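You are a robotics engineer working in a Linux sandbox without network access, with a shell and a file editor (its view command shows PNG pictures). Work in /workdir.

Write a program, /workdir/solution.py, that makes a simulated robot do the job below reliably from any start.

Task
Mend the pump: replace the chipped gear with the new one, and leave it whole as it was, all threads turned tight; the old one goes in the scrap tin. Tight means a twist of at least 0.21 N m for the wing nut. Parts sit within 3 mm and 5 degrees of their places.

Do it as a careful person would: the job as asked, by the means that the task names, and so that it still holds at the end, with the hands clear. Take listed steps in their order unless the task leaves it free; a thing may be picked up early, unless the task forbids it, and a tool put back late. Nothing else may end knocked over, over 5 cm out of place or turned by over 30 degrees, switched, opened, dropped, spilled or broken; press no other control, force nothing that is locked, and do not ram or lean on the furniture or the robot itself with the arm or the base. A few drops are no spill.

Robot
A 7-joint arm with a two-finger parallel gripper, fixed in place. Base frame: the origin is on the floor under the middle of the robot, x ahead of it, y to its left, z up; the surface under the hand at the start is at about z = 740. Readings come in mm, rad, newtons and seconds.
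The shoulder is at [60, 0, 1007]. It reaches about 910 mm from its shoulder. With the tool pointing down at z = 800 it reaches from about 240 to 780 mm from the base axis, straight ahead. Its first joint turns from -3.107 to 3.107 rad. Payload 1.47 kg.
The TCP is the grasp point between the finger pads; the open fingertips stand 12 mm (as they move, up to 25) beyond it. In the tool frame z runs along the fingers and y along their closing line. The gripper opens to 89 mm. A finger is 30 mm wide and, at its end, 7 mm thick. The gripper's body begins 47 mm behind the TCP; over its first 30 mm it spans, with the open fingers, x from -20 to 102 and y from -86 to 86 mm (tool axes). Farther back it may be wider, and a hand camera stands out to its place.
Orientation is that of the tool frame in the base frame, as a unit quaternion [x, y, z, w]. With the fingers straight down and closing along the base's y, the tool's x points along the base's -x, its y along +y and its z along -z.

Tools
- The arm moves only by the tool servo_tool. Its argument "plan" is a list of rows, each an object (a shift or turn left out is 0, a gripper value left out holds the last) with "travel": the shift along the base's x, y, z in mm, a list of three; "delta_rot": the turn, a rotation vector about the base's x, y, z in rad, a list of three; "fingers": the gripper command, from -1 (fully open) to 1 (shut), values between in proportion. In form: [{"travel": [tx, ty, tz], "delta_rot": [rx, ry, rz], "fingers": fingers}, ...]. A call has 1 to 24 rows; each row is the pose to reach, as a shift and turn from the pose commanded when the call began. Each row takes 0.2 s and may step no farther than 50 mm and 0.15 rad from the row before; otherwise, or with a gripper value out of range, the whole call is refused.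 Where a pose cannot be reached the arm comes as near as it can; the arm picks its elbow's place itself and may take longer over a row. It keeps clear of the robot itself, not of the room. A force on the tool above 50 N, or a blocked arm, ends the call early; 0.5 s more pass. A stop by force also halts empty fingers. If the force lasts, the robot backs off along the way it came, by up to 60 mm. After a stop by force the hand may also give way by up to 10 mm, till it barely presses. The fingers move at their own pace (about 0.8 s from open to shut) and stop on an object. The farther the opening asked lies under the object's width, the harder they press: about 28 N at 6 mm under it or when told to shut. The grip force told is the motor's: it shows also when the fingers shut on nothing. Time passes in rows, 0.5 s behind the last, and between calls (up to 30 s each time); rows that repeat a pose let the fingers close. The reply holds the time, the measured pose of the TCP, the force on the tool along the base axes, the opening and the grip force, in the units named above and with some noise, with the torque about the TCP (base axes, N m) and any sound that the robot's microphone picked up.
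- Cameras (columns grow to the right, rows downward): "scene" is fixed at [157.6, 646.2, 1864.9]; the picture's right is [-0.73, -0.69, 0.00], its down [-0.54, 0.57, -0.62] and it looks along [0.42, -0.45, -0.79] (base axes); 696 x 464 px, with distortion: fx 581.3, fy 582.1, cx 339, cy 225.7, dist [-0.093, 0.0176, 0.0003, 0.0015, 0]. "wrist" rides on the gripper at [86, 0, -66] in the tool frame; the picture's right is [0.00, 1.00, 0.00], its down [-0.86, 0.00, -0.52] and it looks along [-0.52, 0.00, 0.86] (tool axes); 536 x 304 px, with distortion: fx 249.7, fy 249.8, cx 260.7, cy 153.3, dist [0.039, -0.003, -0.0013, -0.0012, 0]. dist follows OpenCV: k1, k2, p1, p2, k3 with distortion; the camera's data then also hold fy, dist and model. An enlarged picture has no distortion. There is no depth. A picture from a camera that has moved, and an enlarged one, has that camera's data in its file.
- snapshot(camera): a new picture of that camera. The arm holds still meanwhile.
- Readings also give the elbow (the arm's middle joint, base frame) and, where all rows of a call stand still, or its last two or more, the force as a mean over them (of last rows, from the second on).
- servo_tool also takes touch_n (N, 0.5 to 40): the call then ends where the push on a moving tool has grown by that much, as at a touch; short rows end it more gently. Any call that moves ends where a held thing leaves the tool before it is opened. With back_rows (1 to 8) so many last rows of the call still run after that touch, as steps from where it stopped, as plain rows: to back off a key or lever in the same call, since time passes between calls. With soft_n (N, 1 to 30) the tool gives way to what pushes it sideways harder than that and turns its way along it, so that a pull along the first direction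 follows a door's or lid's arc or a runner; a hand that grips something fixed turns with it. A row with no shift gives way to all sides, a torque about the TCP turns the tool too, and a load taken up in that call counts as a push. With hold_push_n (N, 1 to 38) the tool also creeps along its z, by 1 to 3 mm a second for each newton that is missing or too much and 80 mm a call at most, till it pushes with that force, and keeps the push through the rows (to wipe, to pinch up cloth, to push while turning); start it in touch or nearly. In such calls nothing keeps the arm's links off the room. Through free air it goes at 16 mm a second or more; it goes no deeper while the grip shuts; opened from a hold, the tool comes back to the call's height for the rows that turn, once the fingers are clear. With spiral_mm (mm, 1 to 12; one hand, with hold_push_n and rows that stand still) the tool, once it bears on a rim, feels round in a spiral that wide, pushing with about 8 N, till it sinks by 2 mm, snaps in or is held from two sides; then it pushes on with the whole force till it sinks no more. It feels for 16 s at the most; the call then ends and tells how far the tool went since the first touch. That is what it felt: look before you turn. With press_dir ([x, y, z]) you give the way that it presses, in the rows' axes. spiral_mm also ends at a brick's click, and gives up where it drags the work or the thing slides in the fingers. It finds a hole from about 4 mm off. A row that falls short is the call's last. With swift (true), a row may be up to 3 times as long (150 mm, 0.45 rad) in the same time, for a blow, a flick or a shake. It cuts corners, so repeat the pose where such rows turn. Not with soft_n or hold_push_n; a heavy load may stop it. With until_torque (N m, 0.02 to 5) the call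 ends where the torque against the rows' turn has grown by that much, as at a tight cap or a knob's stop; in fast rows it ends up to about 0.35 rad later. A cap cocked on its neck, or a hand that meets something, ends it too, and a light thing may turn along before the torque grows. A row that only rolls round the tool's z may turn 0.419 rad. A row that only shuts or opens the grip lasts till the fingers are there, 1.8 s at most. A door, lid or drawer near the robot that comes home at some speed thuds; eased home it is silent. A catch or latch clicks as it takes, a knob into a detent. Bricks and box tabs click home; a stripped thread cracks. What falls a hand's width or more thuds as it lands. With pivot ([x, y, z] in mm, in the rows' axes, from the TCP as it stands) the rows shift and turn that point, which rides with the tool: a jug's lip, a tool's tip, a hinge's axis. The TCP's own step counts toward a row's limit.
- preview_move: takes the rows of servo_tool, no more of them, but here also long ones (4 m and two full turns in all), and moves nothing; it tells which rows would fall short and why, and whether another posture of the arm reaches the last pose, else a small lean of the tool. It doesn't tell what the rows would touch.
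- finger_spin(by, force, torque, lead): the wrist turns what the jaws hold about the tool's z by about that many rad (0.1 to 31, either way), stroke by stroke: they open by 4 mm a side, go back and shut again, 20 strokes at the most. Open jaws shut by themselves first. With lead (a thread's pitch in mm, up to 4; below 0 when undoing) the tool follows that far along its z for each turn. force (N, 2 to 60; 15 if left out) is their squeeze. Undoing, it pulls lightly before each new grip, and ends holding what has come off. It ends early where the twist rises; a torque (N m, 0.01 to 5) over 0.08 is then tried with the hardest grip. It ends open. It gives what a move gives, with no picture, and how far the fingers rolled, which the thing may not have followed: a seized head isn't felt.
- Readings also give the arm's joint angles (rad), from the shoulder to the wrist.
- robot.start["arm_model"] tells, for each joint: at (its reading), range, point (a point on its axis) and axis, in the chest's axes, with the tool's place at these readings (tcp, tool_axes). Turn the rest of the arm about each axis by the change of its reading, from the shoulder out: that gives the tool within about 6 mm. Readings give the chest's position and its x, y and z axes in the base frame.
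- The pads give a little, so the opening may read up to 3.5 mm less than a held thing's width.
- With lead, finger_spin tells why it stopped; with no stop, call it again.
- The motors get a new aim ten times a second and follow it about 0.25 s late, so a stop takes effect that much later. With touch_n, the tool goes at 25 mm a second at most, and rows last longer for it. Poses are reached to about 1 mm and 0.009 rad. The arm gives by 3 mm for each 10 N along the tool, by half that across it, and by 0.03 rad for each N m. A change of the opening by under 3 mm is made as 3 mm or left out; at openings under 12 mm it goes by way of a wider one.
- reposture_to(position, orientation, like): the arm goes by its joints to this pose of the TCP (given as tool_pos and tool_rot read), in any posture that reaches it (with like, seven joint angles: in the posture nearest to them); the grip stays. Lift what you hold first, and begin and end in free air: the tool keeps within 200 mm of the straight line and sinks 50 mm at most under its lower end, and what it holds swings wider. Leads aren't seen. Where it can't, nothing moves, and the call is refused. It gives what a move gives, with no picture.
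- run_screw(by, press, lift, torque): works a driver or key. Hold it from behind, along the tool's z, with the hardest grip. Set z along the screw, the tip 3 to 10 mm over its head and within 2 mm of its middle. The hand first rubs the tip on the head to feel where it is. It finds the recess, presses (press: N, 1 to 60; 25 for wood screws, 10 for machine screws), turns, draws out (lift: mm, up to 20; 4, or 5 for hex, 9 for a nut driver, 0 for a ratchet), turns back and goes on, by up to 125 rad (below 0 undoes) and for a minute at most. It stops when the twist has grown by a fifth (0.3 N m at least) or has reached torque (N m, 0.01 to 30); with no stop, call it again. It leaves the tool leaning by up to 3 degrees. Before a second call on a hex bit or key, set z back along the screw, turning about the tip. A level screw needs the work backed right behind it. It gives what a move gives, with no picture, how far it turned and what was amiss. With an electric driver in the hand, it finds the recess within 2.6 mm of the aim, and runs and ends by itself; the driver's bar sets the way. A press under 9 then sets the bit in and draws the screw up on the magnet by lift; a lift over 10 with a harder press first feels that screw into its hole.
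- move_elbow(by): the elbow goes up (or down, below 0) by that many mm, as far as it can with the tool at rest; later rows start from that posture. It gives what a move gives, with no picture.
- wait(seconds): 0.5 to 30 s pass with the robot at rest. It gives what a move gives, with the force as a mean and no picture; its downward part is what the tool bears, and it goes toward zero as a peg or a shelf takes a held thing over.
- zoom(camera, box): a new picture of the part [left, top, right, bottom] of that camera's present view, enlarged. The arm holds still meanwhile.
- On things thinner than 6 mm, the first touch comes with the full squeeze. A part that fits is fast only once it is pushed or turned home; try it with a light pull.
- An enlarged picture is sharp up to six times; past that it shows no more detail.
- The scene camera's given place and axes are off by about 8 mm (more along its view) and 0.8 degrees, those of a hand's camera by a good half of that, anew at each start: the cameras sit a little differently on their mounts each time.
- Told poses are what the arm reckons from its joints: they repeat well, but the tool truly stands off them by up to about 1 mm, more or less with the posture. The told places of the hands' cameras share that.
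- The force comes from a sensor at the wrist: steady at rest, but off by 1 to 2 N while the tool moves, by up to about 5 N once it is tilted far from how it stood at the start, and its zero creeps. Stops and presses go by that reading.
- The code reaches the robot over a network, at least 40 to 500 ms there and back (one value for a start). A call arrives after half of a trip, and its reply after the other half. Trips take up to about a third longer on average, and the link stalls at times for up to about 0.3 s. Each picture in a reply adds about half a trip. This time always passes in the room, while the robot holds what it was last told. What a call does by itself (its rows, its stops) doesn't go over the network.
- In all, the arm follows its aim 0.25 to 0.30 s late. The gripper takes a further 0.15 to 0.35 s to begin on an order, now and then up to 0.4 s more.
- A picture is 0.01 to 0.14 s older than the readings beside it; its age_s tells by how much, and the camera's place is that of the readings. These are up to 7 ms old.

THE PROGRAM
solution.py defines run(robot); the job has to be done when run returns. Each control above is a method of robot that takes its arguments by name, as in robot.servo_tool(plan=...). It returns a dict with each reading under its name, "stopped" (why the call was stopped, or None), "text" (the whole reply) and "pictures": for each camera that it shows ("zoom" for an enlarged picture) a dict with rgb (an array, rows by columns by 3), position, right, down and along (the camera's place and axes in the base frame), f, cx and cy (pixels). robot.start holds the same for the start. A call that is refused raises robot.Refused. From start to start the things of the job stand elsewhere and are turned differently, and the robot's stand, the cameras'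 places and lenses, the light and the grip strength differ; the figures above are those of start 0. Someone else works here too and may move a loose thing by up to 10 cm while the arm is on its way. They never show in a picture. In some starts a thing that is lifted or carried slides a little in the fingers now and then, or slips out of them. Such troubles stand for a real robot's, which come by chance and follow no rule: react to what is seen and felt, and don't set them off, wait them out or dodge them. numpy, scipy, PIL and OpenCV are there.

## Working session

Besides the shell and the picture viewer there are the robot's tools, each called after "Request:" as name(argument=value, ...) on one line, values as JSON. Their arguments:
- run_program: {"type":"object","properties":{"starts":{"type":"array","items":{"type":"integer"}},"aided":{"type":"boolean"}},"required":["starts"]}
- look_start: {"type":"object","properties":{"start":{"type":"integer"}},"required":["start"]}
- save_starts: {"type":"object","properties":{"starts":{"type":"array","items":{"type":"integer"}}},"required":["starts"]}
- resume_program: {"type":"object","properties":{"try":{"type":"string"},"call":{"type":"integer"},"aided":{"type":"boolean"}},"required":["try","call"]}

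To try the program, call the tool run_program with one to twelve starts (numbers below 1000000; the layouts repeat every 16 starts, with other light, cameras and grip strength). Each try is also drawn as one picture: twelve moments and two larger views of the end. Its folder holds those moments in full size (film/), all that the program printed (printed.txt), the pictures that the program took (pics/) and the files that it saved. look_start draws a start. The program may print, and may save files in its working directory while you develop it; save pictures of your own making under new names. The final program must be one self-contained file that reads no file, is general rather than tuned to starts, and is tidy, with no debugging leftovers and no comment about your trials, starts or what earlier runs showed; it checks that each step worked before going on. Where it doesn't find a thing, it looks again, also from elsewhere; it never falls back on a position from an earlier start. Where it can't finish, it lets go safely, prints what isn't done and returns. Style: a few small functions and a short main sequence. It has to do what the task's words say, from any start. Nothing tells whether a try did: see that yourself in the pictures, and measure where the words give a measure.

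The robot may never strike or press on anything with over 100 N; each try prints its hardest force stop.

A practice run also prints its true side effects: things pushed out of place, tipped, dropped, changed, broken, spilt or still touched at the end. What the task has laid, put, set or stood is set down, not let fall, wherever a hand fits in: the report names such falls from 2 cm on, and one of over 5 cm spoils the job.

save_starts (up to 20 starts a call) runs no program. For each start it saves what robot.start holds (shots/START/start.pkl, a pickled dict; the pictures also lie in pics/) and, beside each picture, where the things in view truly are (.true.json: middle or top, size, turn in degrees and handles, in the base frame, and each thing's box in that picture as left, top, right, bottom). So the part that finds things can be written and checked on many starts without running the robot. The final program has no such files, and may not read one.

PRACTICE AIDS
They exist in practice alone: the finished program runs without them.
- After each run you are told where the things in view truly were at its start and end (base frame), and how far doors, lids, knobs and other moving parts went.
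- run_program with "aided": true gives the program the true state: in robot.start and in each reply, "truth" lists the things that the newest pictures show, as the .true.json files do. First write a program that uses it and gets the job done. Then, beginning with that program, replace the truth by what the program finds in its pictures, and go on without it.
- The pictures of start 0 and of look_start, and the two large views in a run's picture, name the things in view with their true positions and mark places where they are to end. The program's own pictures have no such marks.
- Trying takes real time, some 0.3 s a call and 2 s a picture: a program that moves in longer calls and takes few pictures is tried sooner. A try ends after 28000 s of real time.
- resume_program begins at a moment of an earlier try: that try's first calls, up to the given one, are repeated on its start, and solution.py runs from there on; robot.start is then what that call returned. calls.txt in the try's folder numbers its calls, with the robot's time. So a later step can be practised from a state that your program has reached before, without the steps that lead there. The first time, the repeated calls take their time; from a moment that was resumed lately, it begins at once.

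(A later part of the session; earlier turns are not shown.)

```bash
cd /workdir; cat src/hand.py src/finding.py
```

```text
from parts import *


# ---------------------------------------------------------------- moving

SHOULDER = np.array([60.0, 0.0, 1007.0])


def state(at, yaw, lean=(0, 0)):
    """A pose of the hand: the TCP, the wrist's yaw (not wrapped) and the lean about x and y."""
    return np.r_[at[:3], yaw, lean[:2]].astype(float)


def tool_pose(of):
    return pose(of[:3], of[3], (*of[4:], 0)) @ FLIP


def state_of(tool, near_yaw):
    upright = tool @ FLIP
    lean = unit(np.cross(UP, upright[:3, 2])) * tilt_of(upright)
    return state(tool[:3, 3], near_yaw + wrap(yaw_of(upright) - near_yaw), lean)


def raised(of, by):
    return of + [0, 0, by, 0, 0, 0]


def rolled(of, by):
    return of + [0, 0, 0, by, 0, 0]


def backed(of, by):
    """Drawn back along the fingers."""
    return of - np.r_[by * tool_pose(of)[:3, 2], 0, 0, 0]


def distance(one, other):
    """How far apart two states are, with turns reckoned 30 mm from the TCP."""
    return np.linalg.norm((one - other) * [1, 1, 1, 30, 30, 30])


def bearing(point):
    return np.arctan2(point[1], point[0] - SHOULDER[0])


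def wound(of):
    """The same pose with its yaw in the middle of the wrist's range."""
    return rolled(of, wrap(of[3] - bearing(of) + PI) + bearing(of) - PI - of[3])


def eased(of):
    """About the same pose, with its yaw well inside the wrist's range."""
    return state(of, np.clip(wound(of)[3], bearing(of) - 5.9, bearing(of) - 0.3), of[4:])


def overreach(of):
    """By how many mm the wrist would be too far from the shoulder."""
    axis, inward = tool_pose(of)[:3, 2], SHOULDER - backed(of, 247)[:3]
    return np.linalg.norm(inward - 76 * unit(inward - axis * (axis @ inward))) - 642


def drawn_in(of):
    """Shifted towards the robot as far as it takes to reach it."""
    while overreach(of) > 0 and apart(of, SHOULDER) > 300:
        of = of - np.r_[5 * unit(of[:2] - SHOULDER[:2]), 0, 0, 0, 0]
    return of


class Hand:
    """Keeps the commanded pose and the newest readings, and cuts paths into rows."""

    def __init__(self, robot):
        self.robot, self.reading = robot, robot.start
        self.aim = state_of(self.tool, 0.0)

    @property
    def tool(self):
        return pose(self.reading["tool_pos"], turn=Rotation.from_quat(self.reading["tool_rot"]).as_rotvec())

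    @property
    def now(self):
        return state_of(self.tool, self.aim[3])

    @property
    def gap(self):
        return self.reading["finger_gap"]

    def call(self, control, **arguments):
        reply = getattr(self.robot, control)(**arguments)
        if "tool_pos" in reply:
            self.reading = reply
        return reply

    def unfold(self, goal):
        """Go to the goal with the elbow up, from where the whole bench is in reach."""
        self.call("reposture_to", position=goal[:3].tolist(),
                  orientation=Rotation.from_matrix(tool_pose(goal)[:3, :3]).as_quat().tolist(),
                  like=[bearing(goal), 0.1, 0, 1.3, 0, 1.2, bearing(goal) - goal[3] - PI])
        self.aim = goal

    def trim(self):
        """In free air: make up for some of the level offset between aim and hand that stops leave behind."""
        self.aim = self.aim + (self.now - self.aim) * [0.5, 0.5, 0, 0, 0, 0]

    def move(self, *path, step=40.0, roll=0.4, settle=0, **options):
        """Follow a path of hand states and finger openings (mm). Returns why it ended early, or None."""
        rows, last = [], self.aim
        for item in path:
            if np.isscalar(item):
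                rows.append((last, item))
                continue
            change = item - last
            only_rolls = np.abs(np.delete(change, 3)).max() < 1e-6
            turn = (abs(change[3]) + np.hypot(*change[4:])) / (roll if only_rolls else min(roll, 0.14))
            count = int(np.ceil(max(np.linalg.norm(change[:3]) / step, turn, 1e-9)))
            rows += [(last + change * (k + 1) / count, None) for k in range(count)]
            last = item
        rows += [(last, None)] * settle
        while rows:
            count = next((k for k, (row, _) in enumerate(rows[:24]) if abs(row[3] - self.aim[3]) > 3.2), 24)
            trouble = self.send(rows[:count], options)
            if trouble:
                return trouble
            rows = rows[count:]
        return None

    def send(self, rows, options):
        back, plan = tool_pose(self.aim)[:3, :3].T, []
        for row, gap in rows:
            plan.append({"travel": (row - self.aim)[:3].tolist(),
                         "delta_rot": Rotation.from_matrix(tool_pose(row)[:3, :3] @ back).as_rotvec().tolist()})
            if gap is not None:
                plan[-1]["fingers"] = float(np.clip(1 - 2 * gap / 89, -1, 1))
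        reply = self.call("servo_tool", plan=plan, **options)
        trouble = reply["stopped"] or ("out of reach" if "out of reach" in reply["text"] else None)
        line = np.array([self.aim] + [row for row, _ in rows])
        self.aim = line[-1]
        if trouble or "hold_push_n" in options:
            self.aim = state_of(self.tool, (line[:, 3].min() + line[:, 3].max()) / 2)
        if "on the row's line" in reply["text"]:
            line = np.concatenate([np.linspace(a, b, 50) for a, b in zip(line, line[1:])])
            self.aim = line[np.linalg.norm((line - self.aim) * [1, 1, 1, 100, 100, 100], axis=1).argmin()]
        return trouble
from vision import *
from hand import *


# ---------------------------------------------------------------- knowing where things are

HOME = (430, 130, 1050)                         # free air, where the arm sorts out its posture
FAIR, SURE, CLEAR = 0.26, 0.33, 0.46            # scores: enough where a thing is expected, anywhere, to look no further


class Setback(Exception):
    """A step didn't work out and has to be tried again."""


class Bench:
    """The hand, the things and where they were last seen, and what the hand holds."""

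    def __init__(self, robot):
        self.hand = Hand(robot)
        self.lens = robot.start["pictures"]["wrist"]
        self.mount, self.correction = inverse(self.hand.tool) @ camera_pose(self.lens), np.eye(4)
        self.cap = Part("shaft cap", CAP, 0, CAP_RESTS, (18, 0, 91), 9, 8, yellow=True)
        self.pulley = Part("pulley", PULLEY, 0, PULLEY_RESTS, (18, 0, 62), 38, 20.5)
        self.nuts = [Part("wing nut", NUT, PI, NUT_RESTS, (x, 0, 52), 12, 13, yellow=True) for x in (52, -52)]
        self.cover = Part("cover", COVER, 2 * PI, COVER_RESTS, (0, 0, 42), 58, 5)
        self.old = Part("chipped gear", GEAR, PI / 5, GEAR_RESTS, (-18, 0, 14), 28, 18)
        self.new = Part("new gear", GEAR, PI / 5, GEAR_RESTS, (-18, 0, 14), 28, 18)
        self.new.seated = False
        self.parts = [self.cap, self.pulley, *self.nuts, self.cover, self.old, self.new]
        self.pump = Thing("pump", self.assembly(), 2 * PI, side=-PI / 2, height=105)
        self.tin = Thing("scrap tin", TIN, PI, height=190)
        self.held, self.in_hand, self.charts, self.board = None, None, [], []
        self.setbacks, self.tried, self.bumps = 0, [], []       # of the present step: grips tried, obstacles felt

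    def assembly(self):
        """The pump with those parts on it that show from outside."""
        fitted = [(part.shape, part.seat) for part in (self.cap, self.pulley, self.cover) if part.seated]
        return joined((BODY, pose()), *fitted, spacing=1.5)

    def place_parts(self):
        for part in self.parts:
            if part.seated:
                part.pose, part.felt = self.pump.pose @ part.seat, True

    def things(self, but=None):
        """Shapes and poses of all else that is known to be on the bench."""
        others = [thing for thing in (self.pump, self.tin, *self.parts) if thing not in (but, self.held)
                  and thing.pose is not None and not (but is self.pump and thing in self.parts and thing.seated)]
        return [(BODY if thing is self.pump else thing.shape, thing.pose) for thing in others]

    def below(self, point):
        """The place on the bench under that point."""
        return np.r_[point[:2], self.pump.pose[2, 3] - 4]

    def load(self):
        return [(self.held.shape, self.hand.tool @ self.in_hand)] if self.held else []

    # ---- moving among them

    def move(self, *path, **options):
        """As Hand.move, but a stop that wasn't asked for, or a lost load, is a setback."""
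        trouble, part = self.hand.move(*path, **options), self.held
        if part and ("left the tool" in (trouble or "") or self.hand.gap < 0.5 * part.width):
            self.held, part.pose, part.near = None, None, self.below(self.hand.now)
            raise Setback(f"the {part.name} slipped out of the fingers")
        if trouble and (trouble == "out of reach" or not {"touch_n", "until_torque", "hold_push_n"} & set(options)):
            raise Setback(f"the arm stopped: {trouble}")
        return trouble

    def travel(self, goal, *opening):
        """Go to the goal over the top of everything. The hand only turns about the vertical while it is upright."""
        here, goal = self.hand.aim, wound(goal)
        ends = [here, state(here, here[3]), state(goal, goal[3]), goal]
        top = max([shape.highest(where) for shape, where in self.things()], default=900)
        hang = max([30] + [end[2] - self.held.shape.lowest(tool_pose(end) @ self.in_hand) for end in ends if self.held])
        path = [here]
        for end in ends:
            end = drawn_in(raised(end, max(top + hang + 10 - end[2], 0)))
            path += [end] if distance(end, path[-1]) > 2 else []
        self.move(*path[1:], goal, *opening)
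        self.hand.trim()

    def unwind(self):
        """Bring the elbow back up, in free air, if it has wandered far to one side."""
        if abs(self.hand.reading["joint angles"][2]) > 0.6 and not self.held:
            home = eased(state(HOME, self.hand.aim[3]))
            with suppress(Setback):
                self.travel(home)
            self.hand.unfold(home)

    def view_from(self, point, yaw, height, ahead=0.0):
        """Hold the hand that high above the point and that far short of it, with empty fingers wide open."""
        self.unwind()
        opening = [89] if not self.held and self.hand.gap < 85 else []
        self.travel(drawn_in(eased(state(carry(pose(point, yaw), (-ahead, 0, height)), yaw))), *opening)

    def side(self, thing):
        """The hand's yaw for looking at the thing and gripping it. It is another one after each setback."""
        return yaw_of(self.pump.pose) + thing.side + (0, -0.9, 0.9, PI)[self.setbacks % 4]

    # ---- looking at them

    def look(self, point=None, half=None):
        """An enlarged wrist picture that shows half mm around the point, or all that the camera sees."""
        size = np.array(self.lens["rgb"].shape[1::-1])
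        box = np.r_[0, 0, size]
        if point is not None:
            local = carry(inverse(self.hand.tool @ self.mount @ self.correction), point)
            pixel = local[:2] / max(local[2], 1) * self.lens["f"] + [self.lens["cx"], self.lens["cy"]]
            margin = np.clip(half * self.lens["f"] / max(local[2], 1), 25, size[1] / 2)
            pixel = np.clip(pixel, margin, size - margin)
            box = np.r_[pixel - margin, pixel + margin]
        picture = self.hand.call("zoom", camera="wrist", box=[int(edge) for edge in box])["pictures"]["zoom"]
        return View(tones_of(picture["rgb"]), camera_pose(picture) @ self.correction, picture["f"],
                    (picture["cx"], picture["cy"]), fingers(self.hand.tool, self.hand.gap) + self.load())

    def refine(self, thing, where, views, felt=False):
        """How surely all the views show the thing at about that pose, and the pose that suits the last one."""
        shape, spin, start = thing.shape, 0.2 if thing.period else 0, thing.shape.radius / 12 + 1
        views = [view.behind([pair for pair in self.things(thing) if pair[0] is not TIN]) for view in views]
        if thing in self.parts and not felt:
            where = fit(shape, where, views, [5, 5, 5, 0.1, 0.1, 0.2], start)[0]
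        if tilt_of(where) < 0.08:
            where = pose(shape.middle(where), yaw_of(where)) @ pose(-shape.centre)
            where = fit(shape, where, views, [5, 5, 0 if felt else 3, 0, 0, spin], start)[0]
        fits = [fit(shape, where, [view], [2, 2, 0, 0, 0, spin], 1)[0] for view in views] if views[1:] else [where]
        return min(score(shape, at, view) for at, view in zip(fits, views)), fits[-1]

    def recognise(self, thing, view, centre, half):
        """The score and pose of what looks most like the thing, resting within half mm of centre."""
        found = [self.refine(thing, where, [view]) for where in guesses(thing.shape, thing.lyings, view, centre, half)]
        found = [(sure, where) for sure, where in found
                 if (not thing.yellow or view.is_yellow(thing.shape, where)) and not self.taken(thing, where)]
        return max(found, key=lambda pair: pair[0] - 0.03 * tilt_of(pair[1]), default=(0, None))

    def taken(self, thing, where):
        """Whether something else is known to be there. A part always has room on its seat and right above it."""
        if thing not in self.parts:
            return False
        radius, core = thing.shape.radius, carry(where, [thing.shape.centre, UP * thing.belly])
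        x, y, z = carry(inverse(self.pump.pose @ thing.seat), core[1])
        return (np.hypot(x, y) > 0.35 * radius or z < thing.belly - 6) and any(
            shape is not TIN and shape.contains(carry(inverse(at), core)).any()
            or shape is thing.shape and apart(shape.middle(at), core[0]) < 0.6 * radius
            for shape, at in self.things(thing))

    def at_seat(self, part, where, within=4.0):
        """Whether the part at that pose stands upright in line with its seat."""
        return apart(where[:3, 3], (self.pump.pose @ part.seat)[:3, 3]) < within and tilt_of(where) < 0.15

    def which_end(self, part, sure, where, view):
        """The score and pose of the part as found or end for end, going by that in which the two differ."""
        other = part.reversed(where)
        if other is not None:
            surer, other = self.refine(part, other, [view])
            view = view.behind(self.things(part))
            if surer > FAIR and telling(part.shape, other, where, view) > telling(part.shape, where, other, view):
                sure, where = surer, other
        if part is self.cover and view.is_yellow(BUSH, where @ pose(yaw=PI)):
            where = where @ pose(yaw=PI)
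        return sure, where

    def sight(self, thing, least, *earlier):
        """Look for the thing where it should be, then close by. Returns the view if it was seen."""
        shape = thing.shape
        view = self.look(thing.middle, shape.radius + (10 if earlier else 20))
        sure, where = self.refine(thing, thing.pose, [*earlier, view], thing.felt)
        if sure < CLEAR or thing in self.parts and not thing.felt:
            surer, other = self.recognise(thing, view, np.r_[thing.middle[:2], shape.lowest(thing.pose)], 40)
            if surer > max(SURE, sure + (0.16 if earlier else 0.08)):
                sure, where, thing.felt = surer, thing.alike(other, thing.pose), False
        if thing in self.parts and not thing.felt:
            sure, where = self.which_end(thing, sure, where, view)
        if sure < least or self.taken(thing, where):
            return None
        thing.pose = where
        return view

    def perches(self, thing):
        """Places on the pump and in the tin where a part may have come to lie."""
        if thing not in self.parts:
            return []
        top, plate = 52 if self.cover.seated else 42, product((48, -48), (32, -32), [8])
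        on_pump = [thing.seat[:3, 3], *plate, (-18, 0, 25), (30, 0, top), (-30, 0, top), (18, 0, 90)]
        return [*carry(self.pump.pose, on_pump), *carry(self.tin.pose, [(-25, 0, 4), (25, 0, 4)])]

    def search(self, thing):
        """Look the bench over from several sides, and closer at all that stands out. Yields likely poses."""
        radius, tried = thing.shape.radius, []
        half = max(0.6 * radius + 15, 40)
        for *shift, turn in [(0, 0, -0.3), (0, 0, -1.5), (0, 0, 1.5), (-80, -250, -0.3), (-80, 250, -0.3)]:
            centre, found = thing.near + [*shift, 0], []
            self.view_from(centre, bearing(centre) + turn, 260, 70)
            places = standouts(self.look().behind(self.things(thing)), centre + UP * 15, 240, min(radius, 60))
            for place in sorted([*places[:8] - UP * 15, *self.perches(thing)], key=lambda at: apart(at, centre)):
                sure, where = self.recognise(thing, self.look(place + UP * 15, 0.8 * radius + half), place, half)
                if sure > FAIR and all(apart(thing.shape.middle(where), other) > 10 for other in tried):
                    found.append((sure, where))
                    if sure > CLEAR:
                        tried.append(thing.shape.middle(where))
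                        break
            yield from [where for _, where in sorted(found, key=lambda pair: -pair[0])[:2]]

    def see(self, thing, least=FAIR):
        """Look at the thing from right above, following it if it has shifted. Returns the view if it was seen."""
        for _ in range(3):
            before = thing.middle
            self.view_from(before, self.side(thing), thing.height)
            view = self.sight(thing, least)
            if view is None or apart(before, thing.middle) < 15:
                return view
        return None

    def find(self, thing):
        """Make sure where the thing is, searching for it with an empty hand if need be. Returns a view of it."""
        last = thing.pose
        if last is not None:
            thing.near = self.below(thing.middle)
            if view := self.see(thing):
                return view
        for where in [] if self.held else self.search(thing):
            thing.pose, thing.felt = where, False
            if view := self.see(thing, SURE):
                return view
            thing.pose = last
        raise Setback(f"the {thing.name} isn't to be seen")

    def inspect(self):
        """Measure how the held part sits in the fingers."""
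        shape, tool = self.held.shape, self.hand.tool
        view = self.look(shape.middle(tool @ self.in_hand), shape.radius + 6)
        view.camera, view.blockers = inverse(tool) @ view.camera, fingers(np.eye(4), self.hand.gap)
        fits = [fit(shape, pose((0, 0, slip)) @ self.in_hand, [view], [1, 0.4, 2.5, 0.005, 0.06, 0.1], 2)[0]
                for slip in (0, -3, 3)]
        best = max(fits, key=lambda where: score(shape, where, view))
        if score(shape, best, view) > FAIR:
            self.in_hand = best
        if tilt_of(FLIP @ self.in_hand) < 0.07:
            middle = shape.middle(self.in_hand)
            self.in_hand = pose(middle) @ FLIP @ pose(yaw=yaw_of(FLIP @ self.in_hand)) @ pose(-shape.centre)

    def free_spot(self, part):
        """A bare, even place for the part, near the pump and well clear of everything."""
        half = abs(carry(pose(yaw=yaw_of(self.pump.pose)), part.shape.corners)[:, :2]).max(0).clip(27) + 18
        spread = np.min([unevenness(chart, half)[::5, ::5].ravel() for chart in self.charts], axis=0)
        spots = self.charts[0].plane[::5, ::5].reshape(-1, 3)
        taken = np.vstack([carry(where, shape.points[::20]) for shape, where in self.things()])
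        room = KDTree(taken[:, :2]).query(spots[:, :2])[0] - part.shape.radius
        out, away = (np.linalg.norm((spots - point)[:, :2], axis=1) for point in (SHOULDER, self.pump.middle))
        cost = 400 * spread + away + 6 * np.maximum(70 - room, 0) + 10 * np.maximum(abs(out - 480) - 160, 0)
        return spots[np.argsort(cost)[8 * self.setbacks]]
```

```bash
cd /workdir; cat src/skills.py
```

```text
from finding import *


# ---------------------------------------------------------------- choosing a pose for the hand

SPARE = 16                                      # how much wider than a part the fingers open
ROUGH = 100                                     # what it costs to fetch a part first and grip it anew

Plan = namedtuple("Plan", "cost goal width")


def hand_boxes(width):
    """Low and high corners of the room that one half of the hand needs to shut on that width, in the tool frame."""
    shut, wide, tip = width / 2, (width + SPARE) / 2, reach(width)
    return np.array([[(-15, shut, tip - 12), (15, wide + 7, tip)], [(-15, shut, tip - 40), (15, wide + 14, tip - 12)],
                     [(-20, shut, -47), (20, wide + 40, tip - 40)], [(-20, -1, -77), (102, 86, -47)],
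                     [(-50, -1, -300), (105, 86, -77)]])


def hand_corners(width):
    corners = np.array([corner for low, high in hand_boxes(width) for corner in product(*zip(low, high))])
    return np.vstack([corners, corners * [1, -1, 1]])


def strain(bench, part, goal):
    """What it costs the arm to get there. A state that was tried before costs more."""
    lean, twist = np.hypot(*goal[4:]), goal[3] - bearing(goal) + PI
    if overreach(goal) > 0 or lean > 1.25 or abs(twist) > 2.85 - lean:
        return np.inf
    return (3 * abs(wrap(goal[3] - bench.side(part))) + 100 * max(lean - 0.6, 0) * abs(np.cos(twist))
            + 10 * max(overreach(backed(goal, 45)) - 10, 0)
            + sum(100 * np.exp(-distance(goal, other) / 15) for other in bench.tried))


def crowding(tool, width, obstacles, solids, floor):
    """What it costs for the hand to come so near to the obstacles' points, the solids and the floor."""
    boxes, corners = hand_boxes(width), carry(tool, hand_corners(width))
    if corners[:, 2].min() < floor:
        return np.inf
    local = carry(inverse(tool), obstacles)
    local[:, 1] = abs(local[:, 1])
    clear = np.maximum(boxes[:, 0] - local[:, None], local[:, None] - boxes[:, 1]).max(2).min(1)
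    inside = sum(shape.contains(carry(inverse(where), corners)).sum() for shape, where in solids)
    return 0.2 * (np.maximum(3 - clear, 0) ** 2).sum() + 10 * (clear < 0).sum() + 40 * inside + ROUGH * (inside > 0)


def easiest(bench, part, options, floor):
    """Of the (cost, tool pose, width) options the one that the arm reaches best without touching anything."""
    board, best = [] if bench.held else bench.board, Plan(np.inf, None, None)
    obstacles = np.vstack([carry(at, shape.points[::2]) for shape, at in bench.things(part) + board] + bench.bumps)
    for cost, tool, width in sorted(options, key=lambda option: option[0]):
        if cost >= best.cost:
            break
        goal = wound(state_of(tool, 0))
        cost += strain(bench, part, goal)
        if cost < best.cost:
            cost += crowding(tool, width, obstacles, [(BODY, bench.pump.pose), *board], floor)
        if cost < best.cost:
            best = Plan(cost, goal, width)
    return best


def goal_of(plan, part):
    if plan.goal is None:
        raise Setback(f"the hand can't get there with the {part.name}")
    return plan.goal


def grips_from_top(bench, part):
    """Along the axis of a part that stands. Far out the hand has to lean, which it can do about its closing line."""
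    tips, width, pitches = part.rest.waist, part.rest.width, (0, -0.25, 0.25, -0.5, 0.5)
    if on_stud(bench, part):
        tips, pitches = wing_grip(bench, part) - part.pose[2, 3], [0]
    for spin, pitch in product((0, PI) if part.period > 1 else np.arange(20) * PI / 10, pitches):
        yield 60 * abs(pitch), (part.pose @ pose(UP * (tips + 7 * abs(pitch)), spin) @ pose(turn=(0, pitch, 0))
                                @ pose((-8 * np.sign(pitch), 0, reach(width))) @ FLIP), width


def grips_from_side(bench, part):
    """Across the axis of a tumbled part, leaning towards its top, so that the hand can then stand it up."""
    rest, axis, waist = part.rest, part.pose[:3, 2], carry(part.pose, UP * part.rest.waist)
    line = part.pose[:3, 0] if rest.tilt == 180 else axis
    spins = np.arange(12) * PI / 6 if rest.tilt == 180 and not part.period else (0, PI)
    pitches = np.arange(-0.5, 1.1 if part is bench.cover else 0.3, 0.25)
    for spin, pitch, aside, depth in product(spins, pitches, (6, 2), range(rest.depth, 9)):
        tool = (pose(waist, np.arctan2(line[1], line[0]) + spin) @ pose(turn=(0, pitch, 0)) @ FLIP
                @ pose((aside, 0, depth - reach(rest.width))))
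        left = np.arctan2(axis @ tool[:3, 0], -axis @ tool[:3, 2])      # only the long cover can be turned either way
        gain = tilt_of(part.pose) - (abs(left) if part is bench.cover else left % (2 * PI))
        cost = 400 * abs(axis @ tool[:3, 1]) - (90 if rest.tilt > 90 else 30) * gain - 1.5 * depth - aside
        yield cost, tool, rest.width


def rough_grips(part):
    """From any side, on whatever of the part gets between the pads, best where they meet it face to face."""
    points, line = carry(part.pose, part.shape.points), part.pose[:3, 0 if part.period > 1 else 2]
    for spin, pitch, aside in product(np.arange(24) * PI / 12, np.arange(-3, 4) * 0.3, (0, -10, 10)):
        frame = (pose(part.middle, np.arctan2(line[1], line[0]) + spin) @ pose(turn=(0, pitch, 0)) @ FLIP
                 @ pose((aside, 0, 0)))
        local = carry(inverse(frame), points)
        local = local[abs(local[:, 0]) < 15]
        for tip in local[:, 2].min() + np.array([6, 9, 12, 16, 22, 30]):
            caught = local[local[:, 2] < tip]
            low, high = caught[:, 1].min(), caught[:, 1].max()
            ends = np.array([caught[abs(caught[:, 1] - y) < 0.7].mean(0) for y in (low, high)])
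            margin, width = min(tip - ends[:, 2].max(), 15 - abs(ends[:, 0]).max()), high - low
            if 2 < width < 89 - SPARE:
                cost = 20 * max(5 - margin, 0) + 150 * np.hypot(*(ends[0] - ends[1])[::2]) / width + 40 * abs(pitch)
                yield ROUGH + cost + abs(aside), frame @ pose((0, (low + high) / 2, tip - reach(width))), width


def plan_grip(bench, part):
    """Settle how to grip the part where it is, and return the hand's state for that."""
    floor = part.shape.lowest(part.pose)
    plan = proper = easiest(bench, part, (grips_from_side if part.tumbled else grips_from_top)(bench, part), floor)
    if proper.cost > ROUGH and not part.seated and not on_stud(bench, part):
        plan = min(proper, easiest(bench, part, rough_grips(part), floor), key=lambda plan: plan.cost)
    bench.tried.append(goal_of(plan, part))
    part.width, part.rough = plan.width, plan is not proper
    return plan.goal


def plan_rest(bench, spots, tilt):
    """The hand's state for setting the held part on one of the spots, as near to the tilt (degrees) as it goes."""
    part, held, options = bench.held, FLIP @ bench.in_hand, []
    corners, upright = hand_corners(part.width), -np.arctan2(held[0, 2], held[2, 2])
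    for pitch in np.arange(-12, 13) / 10 + wrap(upright, 0.1):
        tool = pose(turn=(0, pitch, 0)) @ FLIP
        lying = tool @ bench.in_hand
        drop = max(part.shape.lowest(lying) + 0.5 - carry(tool, corners)[:, 2].min(), 0)
        tool[:3, 3] = np.r_[-part.shape.middle(lying)[:2], drop - part.shape.lowest(lying)]
        cost = 20 * abs(pitch) + 3 * drop + (0 if tilt is None else 80 * abs(tilt_of(lying) - np.radians(tilt)))
        options += [(cost + 0.1 * apart(spot, spots[0]), pose(spot, yaw + yaw_of(bench.pump.pose)) @ tool, part.width)
                    for spot, yaw in product(spots, np.arange(12) * PI / 6) if drop < 12]
    return goal_of(easiest(bench, part, options, spots[0][2]), part)


# ---------------------------------------------------------------- taking and putting down

def feel_obstacle(bench):
    """Press a little on what has stopped a fingertip, tell from the torque where that is, and draw back."""
    hand, before = bench.hand, bench.hand.reading
    for _ in range(2):
        hand.move(backed(hand.aim, -3), settle=2)
        force, torque = (np.subtract(hand.reading[key], before[key]) for key in ("ft_force", "wrist_torque"))
        if force @ force > 20:
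            x, y, _ = np.cross(force, 1000 * torque) @ hand.tool[:3, :3] / (force @ force)
            bench.bumps.append(carry(hand.tool, (x, y, reach(hand.gap))) + lathe((3, 0), (7, 0), (5, -4)))
            break
    hand.move(backed(hand.aim, 22))


def grasp(bench, part):
    """Look at the part from above and again from close by, and shut the fingers on it."""
    far = bench.find(part)
    goal, before = plan_grip(bench, part), part.pose
    clear = max(part.shape.highest(part.pose) - backed(goal, -reach(part.width))[2] + 10, 24)
    bench.travel(drawn_in(backed(goal, clear + 45)), part.width + SPARE)
    bench.move(backed(goal, clear + 10))
    seen = bench.sight(part, FAIR, far)
    change, shift = part.pose @ inverse(before), part.middle - part.shape.middle(before)
    if not seen or np.linalg.norm(shift) > 12 or Rotation.from_matrix(change[:3, :3]).magnitude() > 0.35:
        raise Setback(f"the {part.name} has moved")
    goal = goal + np.r_[shift, 0, 0, 0] if part.tumbled or part.rough else state_of(change @ tool_pose(goal), goal[3])
    graze = 2 * (part.tumbled and backed(goal, -reach(part.width))[2] < part.shape.lowest(part.pose) + 2)
    bench.move(backed(goal, clear))
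    if bench.move(raised(goal, -graze), step=5, settle=1, touch_n=5) and distance(bench.hand.now, goal) > 3:
        feel_obstacle(bench)
        raise Setback(f"something is in the way at the {part.name}")
    bench.move(0)
    if abs(bench.hand.gap - part.width) > (0.4 * part.width if part.rough else 2.5):
        raise Setback(f"the fingers missed the {part.name}")


def take(bench, part):
    """Grip the part, free it and lift it."""
    grasp(bench, part)
    if on_stud(bench, part):
        unscrew(bench, part)
    start, rise = bench.hand.aim, 8 + part.slide * bench.at_seat(part, part.pose)
    bench.in_hand = inverse(bench.hand.tool) @ part.pose
    if not part.rough:
        bench.in_hand[1, 3] = 0                 # the fingers have centred it
    bench.held, part.seated = part, False
    if bench.move(raised(start, rise), step=5, touch_n=30 if part is bench.cap else 12):
        bench.move(start, step=3, touch_n=20)
        let_go(bench)
        raise Setback(f"the {part.name} is stuck")
    bench.move(drawn_in(raised(bench.hand.aim, 25)))
    bench.inspect()


def held_straight(bench):
    return not bench.held.rough and tilt_of(FLIP @ bench.in_hand) < 0.12


def let_go(bench):
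    part = bench.held
    part.pose = bench.hand.tool @ bench.in_hand
    part.felt, bench.held = held_straight(bench) and tilt_of(part.pose) < 0.08, None
    bench.move(bench.hand.gap + SPARE, bench.hand.aim, backed(bench.hand.aim, 36), step=18)


def set_down(bench, spots, tilt=None):
    """Lower the held part on one of the spots till it touches, and let go."""
    goal = plan_rest(bench, spots, tilt)
    bench.travel(drawn_in(raised(goal, 45)))
    bench.move(raised(goal, 18))
    if not bench.move(raised(goal, -22), step=3, touch_n=3):
        raise Setback("there is nothing to set it on")
    let_go(bench)


def park(bench):
    """Set the held part down on the bench: upright, or else as it lay if it was only to be fetched."""
    part = bench.held
    set_down(bench, [bench.free_spot(part)], part.rest.tilt if part.rough else part.rest.via)


# ---------------------------------------------------------------- wing nuts

THREAD = 6.3                                    # how high over its seat a nut begins to bite


def on_stud(bench, part):
    return part in bench.nuts and any(bench.at_seat(nut, part.pose) for nut in bench.nuts)


def wing_grip(bench, nut):
    """The fingertips' height on the wings of a nut on its stud: they have to shut above the stud's end."""
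    return max(nut.pose[2, 3] + nut.rest.waist, bench.pump.pose[2, 3] + 65.3)


def is_fast(bench):
    """Whether what the fingers hold withstands a light pull."""
    hand, before = bench.hand, bench.hand.now[2]
    bench.move(raised(hand.aim, 3), settle=1)
    risen = hand.now[2] - before
    bench.move(raised(hand.aim, -3))
    return risen < 1.5


def stroke(bench, nut, way, **options):
    """Turn the gripped nut by about half a turn, off (1) or on (-1), after a new grip if the wrist needs it."""
    hand = bench.hand
    end = bearing(hand.aim) - 3 + 1.6 * way
    if (end - hand.aim[3]) * way < 0.5:
        grip = state((*nut.pose[:2, 3], wing_grip(bench, nut) + reach(nut.width)), hand.aim[3])
        again = rolled(grip, -way * PI)
        bench.move(14, raised(grip, 12), raised(again, 12), again, again, 0)
        if abs(hand.gap - nut.width) > 1.5:
            raise Setback("the fingers missed the wings")
    start = hand.aim[3]
    stopped = bench.move(rolled(hand.aim, end - start), **options)
    turned = hand.aim[3] - start
    nut.pose = pose(nut.pose[:3, 3] + UP * turned / (2 * PI), yaw_of(nut.pose) + turned)      # 1 mm pitch
    return stopped


def unscrew(bench, nut):
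    for _ in range(20):
        stroke(bench, nut, 1)
        if nut.pose[2, 3] > (bench.pump.pose @ nut.seat)[2, 3] + 4 and not is_fast(bench):
            return
    raise Setback("the wing nut doesn't come off")


def tighten(bench):
    """Turn on in small steps till the twist is well over 0.21 N m. Returns whether it got there."""
    twists = [0.0]
    for _ in range(14):
        bench.move(rolled(bench.hand.aim, -0.05), settle=1)
        twists.append(bench.hand.reading["wrist_torque"][2])
        if min(twists[-2:]) > 0.3:
            return True
    return False


def screw_on(bench, nut):
    """Turn the held nut, which rests on its stud, down tight."""
    bench.held, nut.pose = None, bench.hand.tool @ bench.in_hand
    tight, caught = (bench.pump.pose @ nut.seat)[2, 3], False
    for _ in range(24):
        if not caught:
            nut.pose[2, 3] = tight + THREAD
        pace = 0.4 if nut.pose[2, 3] > tight + 2 else 0.2
        if stroke(bench, nut, -1, until_torque=0.15, roll=pace) and tighten(bench):
            nut.seat = pose(nut.seat[:3, 3], bench.hand.now[3] - yaw_of(bench.pump.pose))
            bench.held, bench.in_hand = nut, inverse(bench.hand.tool) @ bench.pump.pose @ nut.seat
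            return
        caught = caught or is_fast(bench)
    raise Setback("the wing nut doesn't get tight")


# ---------------------------------------------------------------- fitting

def mesh(bench, view):
    """Turn the gears' seat so that their teeth fall between those of the drive gear."""
    starts = [bench.pump.pose @ pose((18, 0, 14.3), k * PI / 20) for k in range(4)]
    fits = [fit(DRIVE, where, [view], [0.3, 0.3, 0, 0, 0, 0.2], 2)[0] for where in starts]
    drive = max(fits, key=lambda where: score(DRIVE, where, view))
    bench.old.seat = bench.new.seat = pose(bench.new.seat[:3, 3], PI / 10 - yaw_of(inverse(bench.pump.pose) @ drive))


def locate_pump(bench):
    """Look at the pump, and so at the seats of all its parts."""
    for part in bench.parts:
        if part.pose is None:                   # it has fallen, and may lie on the pump and hide it
            bench.find(part)
    pump, height = bench.pump, bench.pump.pose[2, 3]
    pump.shape = bench.assembly()
    view = bench.find(pump)
    if not pump.felt:
        pump.pose[2, 3], pump.felt = height, True
        view = bench.find(pump)
    if not bench.cover.seated:
        mesh(bench, view)
    bench.place_parts()


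def push_in(bench, height):
    """Lower the held part till it rests with the hand below that height, feeling for the way if it stops above."""
    hand, part = bench.hand, bench.held
    sway = 4 / part.shape.radius

    def arrives(slack=0.0):
        if not bench.move(raised(hand.aim, height - 14 - hand.aim[2]), step=4, touch_n=4):
            raise Setback(f"the {part.name} missed its seat")
        return hand.now[2] < height + slack

    arrives()                                   # a first stop may be no more than a jolt
    if arrives():
        return
    for _ in range(2):
        bench.move(settle=2, hold_push_n=8, spiral_mm=3)
        if arrives(1.5):
            return
        bench.move(rolled(hand.aim, sway), rolled(hand.aim, -sway), hand.aim, roll=sway / 4, hold_push_n=4)
        if arrives(1.5):
            return
    bench.move(raised(hand.aim, part.slide + 8), step=6)
    raise Setback(f"the {part.name} doesn't go in")


def insert(bench, part):
    """Bring the held part over its seat and slide it down."""
    proud = 8 if part in (bench.cap, *bench.nuts) else 3.5      # how high over its seat it may come to rest
    seat, above = pose(UP * proud) @ bench.pump.pose @ part.seat, 115 - proud - part.seat[2, 3]
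    spins = np.arange(0, 2 * PI - 0.01, part.period if part in (bench.new, bench.cover) else PI / 10)
    options = [(0, seat @ pose(yaw=spin) @ inverse(bench.in_hand), part.width) for spin in spins]
    goal = goal_of(easiest(bench, part, options, bench.pump.pose[2, 3]), part)
    target = tool_pose(goal) @ bench.in_hand
    bench.travel(raised(goal, above))
    bench.inspect()
    goal = state_of(target @ inverse(bench.in_hand), goal[3])
    bench.move(raised(goal, above - 5))
    push_in(bench, goal[2])


def snap_on(bench):
    for force in (10, 15, 20):
        bench.move(raised(bench.hand.aim, -14), step=2, touch_n=force)
    if not is_fast(bench):
        raise Setback("the cap doesn't hold")
    bench.move(raised(bench.hand.aim, -8), step=2, touch_n=12)
```

```bash
cd /workdir; cat src/job.py; cat dev/dbg.py; cat dev/sum.sh dev/tq.sh; dev/mk.sh dev/dbg.py
```

```text
from skills import *


# ---------------------------------------------------------------- the job

AHEAD = np.array([600.0, 150.0, 750.0])         # where the search for the pump begins


def align(shape, views, where, correction, shift):
    """Fit the pump's pose and the camera's mount to the views, starting with both shifted alike in the first view.
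    Returns the poorest view's score, the pose and the mount's correction."""
    correction = correction @ pose(shift @ views[0].corrected(correction).camera[:3, :3])
    views = [view.corrected(correction) for view in views]
    where, rest = fit(shape, pose(shift) @ where, views[1:], [5, 5, 0, 0, 0, 0.05, 6, 6, 6, 0.02, 0.02, 0.02], 10)
    return min(score(shape, where, view.corrected(rest)) for view in views), where, correction @ rest


def feel_height(bench, where):
    """Touch the cap. Returns how much higher the pump stands than at that pose."""
    top = state(carry(where, (18, 0, 107 + reach(0))), bench.hand.aim[3])
    bench.travel(raised(top, 20), 0)
    if not bench.move(raised(top, -20), step=2, touch_n=2):
        raise Setback("the pump isn't where it was seen")
    height = bench.hand.now[2] - top[2]
    bench.move(raised(top, 40))
    return height


def calibrate(bench):
    """Find the pump, and from views all round it and a touch both its place and the camera's true one."""
    pump = bench.pump
    pump.near = AHEAD
    views = [bench.find(pump)]
    for k, side in enumerate((35, -35, -35, 35)):
        yaw = bearing(pump.middle) - 0.3 - k * PI / 2
        bench.view_from(carry(pose(pump.middle, yaw), (0, side, 0)), yaw, pump.height, 10)
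        views.append(bench.look(pump.middle, 75))
    fits = [align(pump.shape, views, pump.pose, pose(), shift) for shift in level([(0, 0), *circle(11, sides=6)], 0)]
    sure, where, correction = max(fits, key=lambda found: found[0])
    if sure < FAIR:
        raise Setback("the views of the pump disagree")
    _, pump.pose, correction = align(pump.shape, views, where, correction, UP * feel_height(bench, where))
    bench.correction, pump.felt = bench.correction @ correction, True
    bench.place_parts()


def survey(bench):
    """Chart the bench before the pump, and find the board, the tin and the new gear."""
    foot, views = bench.below(bench.pump.middle), []
    before = foot - np.r_[150 * unit((foot - SHOULDER)[:2]), 0]
    for side in (130, -130):
        bench.view_from(before + [0, side, 0], bearing(before) - 0.3, 300, 70)
        views.append(bench.look())
    bench.charts = [view.overhead(before, 340, 2.0) for view in views]
    board = fit(BOARD, bench.pump.pose, views, [15, 15, 0, 0, 0, 0.05], 7)[0]
    if max(score(BOARD, board, view) for view in views) > FAIR:
        bench.board = [(BOARD, pose(-1.5 * UP) @ board)]
    for thing in (bench.tin, bench.new):
        thing.near = bench.below(carry(bench.pump.pose, (-170, 0, 0)))
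        bench.find(thing)


def take_off(bench, part):
    locate_pump(bench)
    take(bench, part)
    park(bench)


def scrap(bench, gear):
    """Stand the gear in the tin and see that it is there."""
    tin = bench.tin

    def is_in_tin():
        bench.find(gear)
        return (np.abs(carry(inverse(tin.pose), gear.middle)) < (55, 40, 35)).all()

    bench.find(tin)
    locate_pump(bench)
    if bench.setbacks > 3 and is_in_tin():
        return
    take(bench, gear)
    bench.find(tin)
    set_down(bench, [carry(tin.pose, (x, y, 4)) for x in (0, -30, 30) for y in (0, -16, 16)])
    if not is_in_tin():
        raise Setback("the chipped gear isn't in the tin")


def take_straight(bench, part):
    """Take the part, and stand it up and take it anew till it is held from its top."""
    for _ in range(4):
        take(bench, part)
        if held_straight(bench):
            return
        park(bench)
    raise Setback(f"the {part.name} doesn't stand up")


def put_on(bench, part):
    """Fit the part to the pump, make it fast, and see that it sits right."""
    locate_pump(bench)
    take_straight(bench, part)
    insert(bench, part)
    if part is bench.cap:
        snap_on(bench)
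    if part in bench.nuts:
        screw_on(bench, part)
    let_go(bench)
    part.seated = True
    locate_pump(bench)
    part.seated = bool(bench.see(part)) and bench.at_seat(part, part.pose, within=2.5)
    if not part.seated:
        raise Setback(f"the {part.name} doesn't sit right")


def free_hand(bench):
    """After a setback: put down what is held, or else open the fingers and draw them back."""
    hand = bench.hand
    if bench.held:
        park(bench)
    else:
        hand.move(min(hand.gap + SPARE, 89), hand.aim, drawn_in(backed(hand.aim, 40)))


def persist(bench, step, *arguments):
    """Do a step, again after each setback. Returns whether it worked."""
    bench.tried, bench.bumps = [], []
    for bench.setbacks in range(20):
        try:
            if bench.setbacks:
                free_hand(bench)
            step(bench, *arguments)
            return True
        except (Setback, bench.hand.robot.Refused) as setback:
            print(f"Setback: {setback}.")
    return False


def run(robot):
    bench = Bench(robot)
    bench.hand.unfold(state(HOME, 0))
    outer = [bench.cap, bench.pulley, *bench.nuts, bench.cover]
    steps = ([("find the pump", calibrate), ("find the tin and the new gear", survey)]
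             + [(f"take off the {part.name}", take_off, part) for part in outer]
             + [("put the chipped gear in the tin", scrap, bench.old)]
             + [(f"fit the {part.name}", put_on, part) for part in [bench.new, *outer[::-1]]])
    while steps and persist(bench, *steps[0][1:]):
        steps.pop(0)
    persist(bench, free_hand)
    bench.hand.move(drawn_in(raised(bench.hand.aim, 80)))
    print("Not done: " + ", ".join(step[0] for step in steps) + "." if steps else "The pump is mended.")
import pickle, time, traceback, builtins
LOG = open('log.txt', 'w', buffering=1)
def log(*a): builtins.print(*a, file=LOG)
def print(*a): builtins.print(*a); log('!!', *a)
def brief(r):
    s = '; '.join(l for l in r['text'].split('\n') if not l.startswith(('chest', 'elbow', 'joint angles', 'tool_rot', 'joints allow', 'mean force')))
    for a, b in (('ft_force', 'F'), ('wrist_torque', 'T'), ('finger_gap', 'gap'), ('finger_force', 'gf'), ('tool_pos', 'p'), ('clock: ', ''), ('the force on the tool changed by as much as was asked', 'touch'), ("the commanded pose now lies on the row's line, as far along as the tool got", 'online')): s = s.replace(a, b)
    return s
_call = Hand.call
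COUNT = [0, 0]; TRUTH = []; DBG = {}
def call(self, control, **k):
    r = _call(self, control, **k); COUNT[0] += 1
    if r.get('truth'): TRUTH[:] = r['truth']
    if control not in ('zoom', 'snapshot'):
        n = self.now
        log('#%d' % COUNT[0], control.replace('servo_tool', ''), {a: b for a, b in k.items() if a not in ('plan', 'position', 'orientation', 'like')} or '', brief(r), 'yaw %.0f lean %.0f' % (np.degrees(n[3]), np.degrees(np.hypot(*n[4:]))), 'j', ' '.join('%.1f' % q for q in self.reading['joint angles']))
    else:
        COUNT[1] += 1; pic = r['pictures']['zoom']; b = DBG.get('bench')
        log('#%d' % COUNT[0], 'zoom d%03d' % COUNT[1])
        pickle.dump(dict(pic=pic, truth=r.get('truth'), last={k: v for k, v in self.reading.items() if k != 'pictures'}, correction=b.correction, state=snap(b)), open('d%03d.pkl' % COUNT[1], 'wb'))
    return r
Hand.call = call
_send = Hand.send
def send(self, rows, options):
    t = _send(self, rows, options); off = (self.now - rows[-1][0])[:3]
    if not t and 'hold_push_n' not in options and np.linalg.norm(off) > 1.5: log('    OFF %.1f' % np.linalg.norm(off), off.round(1))
    return t
Hand.send = send
KEYS = ['cap', 'pulley', 'nut0', 'nut1', 'cover', 'old', 'new', 'pump', 'tin']
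def snap(b):
    ts = b.parts + [b.pump, b.tin]
    return dict(pose={k: t.pose for k, t in zip(KEYS, ts)}, felt={k: t.felt for k, t in zip(KEYS, ts)}, seated={k: t.seated for k, t in zip(KEYS, b.parts)}, held=KEYS[ts.index(b.held)] if b.held else None, in_hand=b.in_hand)
NAMES = {'shaft cap': 'yellow shaft cap', 'pulley': 'belt pulley', 'cover': 'pump cover', 'pump': 'pump body'}
def versus(thing, where):
    m = thing.shape.middle(where) if thing.name != 'pump' else carry(where, (0, 0, 32))
    s = '%s at %s yaw %.1f tilt %.1f' % (thing.name, m.round(1), np.degrees(yaw_of(where)), np.degrees(tilt_of(where)))
    ts = sorted([t for t in TRUTH if t['name'] == NAMES.get(thing.name, thing.name)], key=lambda t: np.linalg.norm(m - t['centre']))
    return s + (' | err %s yaw %s tilt %s' % ((m - ts[0]['centre']).round(1), ts[0]['yaw'], ts[0]['tilt']) if ts else '')
def wrap_method(name, after):
    f = getattr(Bench, name)
    def g(self, *a, **k):
        DBG['bench'] = self; t = time.process_time(); r = f(self, *a, **k); after(self, r, time.process_time() - t, *a); return r
    setattr(Bench, name, g)
wrap_method('__init__', lambda *a: None)
def _ref(b, r, t, thing, where, views, felt=False):
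    if DBG.get('rec') is None: log('    REFINE%d%s %.2f' % (len(views), 'f' * bool(felt), r[0]), versus(thing, r[1]))
    else: DBG['rec'].append((round(float(r[0]), 2), int(np.degrees(tilt_of(r[1])))))
wrap_method('refine', _ref)
_recognise = Bench.recognise
def recognise(b, thing, view, centre, half, *a):
    DBG['rec'] = []; t = time.process_time(); r = _recognise(b, thing, view, centre, half, *a); rec = sorted(DBG.pop('rec'), reverse=True)[:4]
    log('    RECOG %.2f' % r[0], thing.name, centre.round(), rec, '%.1fs' % (time.process_time() - t), versus(thing, r[1]) if r[0] > FAIR else ''); return r
Bench.recognise = recognise
wrap_method('inspect', lambda b, r, t: log('    INHAND', b.in_hand[:3, 3].round(1), 'pitch %.1f' % np.degrees(np.arctan2(b.in_hand[0, 2], -b.in_hand[2, 2])), versus(b.held, b.hand.tool @ b.in_hand)))
wrap_method('free_spot', lambda b, r, t, p: log('    SPOT', r.round(), '%.1fs' % t))
wrap_method('place_parts', lambda b, r, t: log('    PUMP', versus(b.pump, b.pump.pose), b.correction[:3, 3].round(1), 'gear %.1f' % np.degrees(yaw_of(b.new.seat))))
_plan_grip = plan_grip
def plan_grip(bench, part):
    t = time.process_time(); g = _plan_grip(bench, part); h = inverse(part.pose) @ tool_pose(g)
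    log('    GRIP', 'rough' if part.rough else 'proper', 'w %.1f' % part.width, 'tip', carry(h, UP * reach(part.width)).round(), 'line', h[:3, 1].round(1), 'lean %.0f' % np.degrees(np.hypot(*g[4:])), '%.1fs' % (time.process_time() - t)); return g
_feel = feel_obstacle
def feel_obstacle(bench):
    n = len(bench.bumps); _feel(bench); log('    BUMP', [carry(inverse(bench.hand.tool), b.mean(0)).round() for b in bench.bumps[n:]])
_persist = persist
def persist(bench, step, *a):
    log('=====', step.__name__, *[x.name for x in a]); return _persist(bench, step, *a)
_run = run
def run(robot):
    try: _run(robot)
    except Exception: log(traceback.format_exc()); raise
#!/bin/sh
for d in /workdir/runs/$1_start*; do echo "## $(basename $d): $(grep -c '^#' $d/log.txt) calls, $(grep '^#' $d/log.txt | grep -o ' [0-9.]*; p:' | tail -1) $(grep -h 'Traceback' $d/log.txt)"; awk '/^=====/{s=$0} /^!!/{print NR, substr(s,7), $0} /heard/{match($0,/heard: [a-z, ]*/); h=h" ["substr(s,7)": "substr($0,RSTART+7,RLENGTH-11)"]"} END{print h}' $d/log.txt; done
#!/bin/sh
# final twists of the nuts
for d in /workdir/runs/$1_start*; do echo -n "${d##*start}: "; awk '/===== put_on wing nut/,/===== put_on pulley/' $d/log.txt | grep -E "^#" | grep -v zoom | grep -B1 -E "gf: 0" | grep -E "gf: 2" | grep -o -E "T: \[[^]]*\]" | awk '{v=$NF; sub(/]/,"",v); if (v+0>0.15) printf "%s ", v}'; echo; done
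1479 solution.py
```

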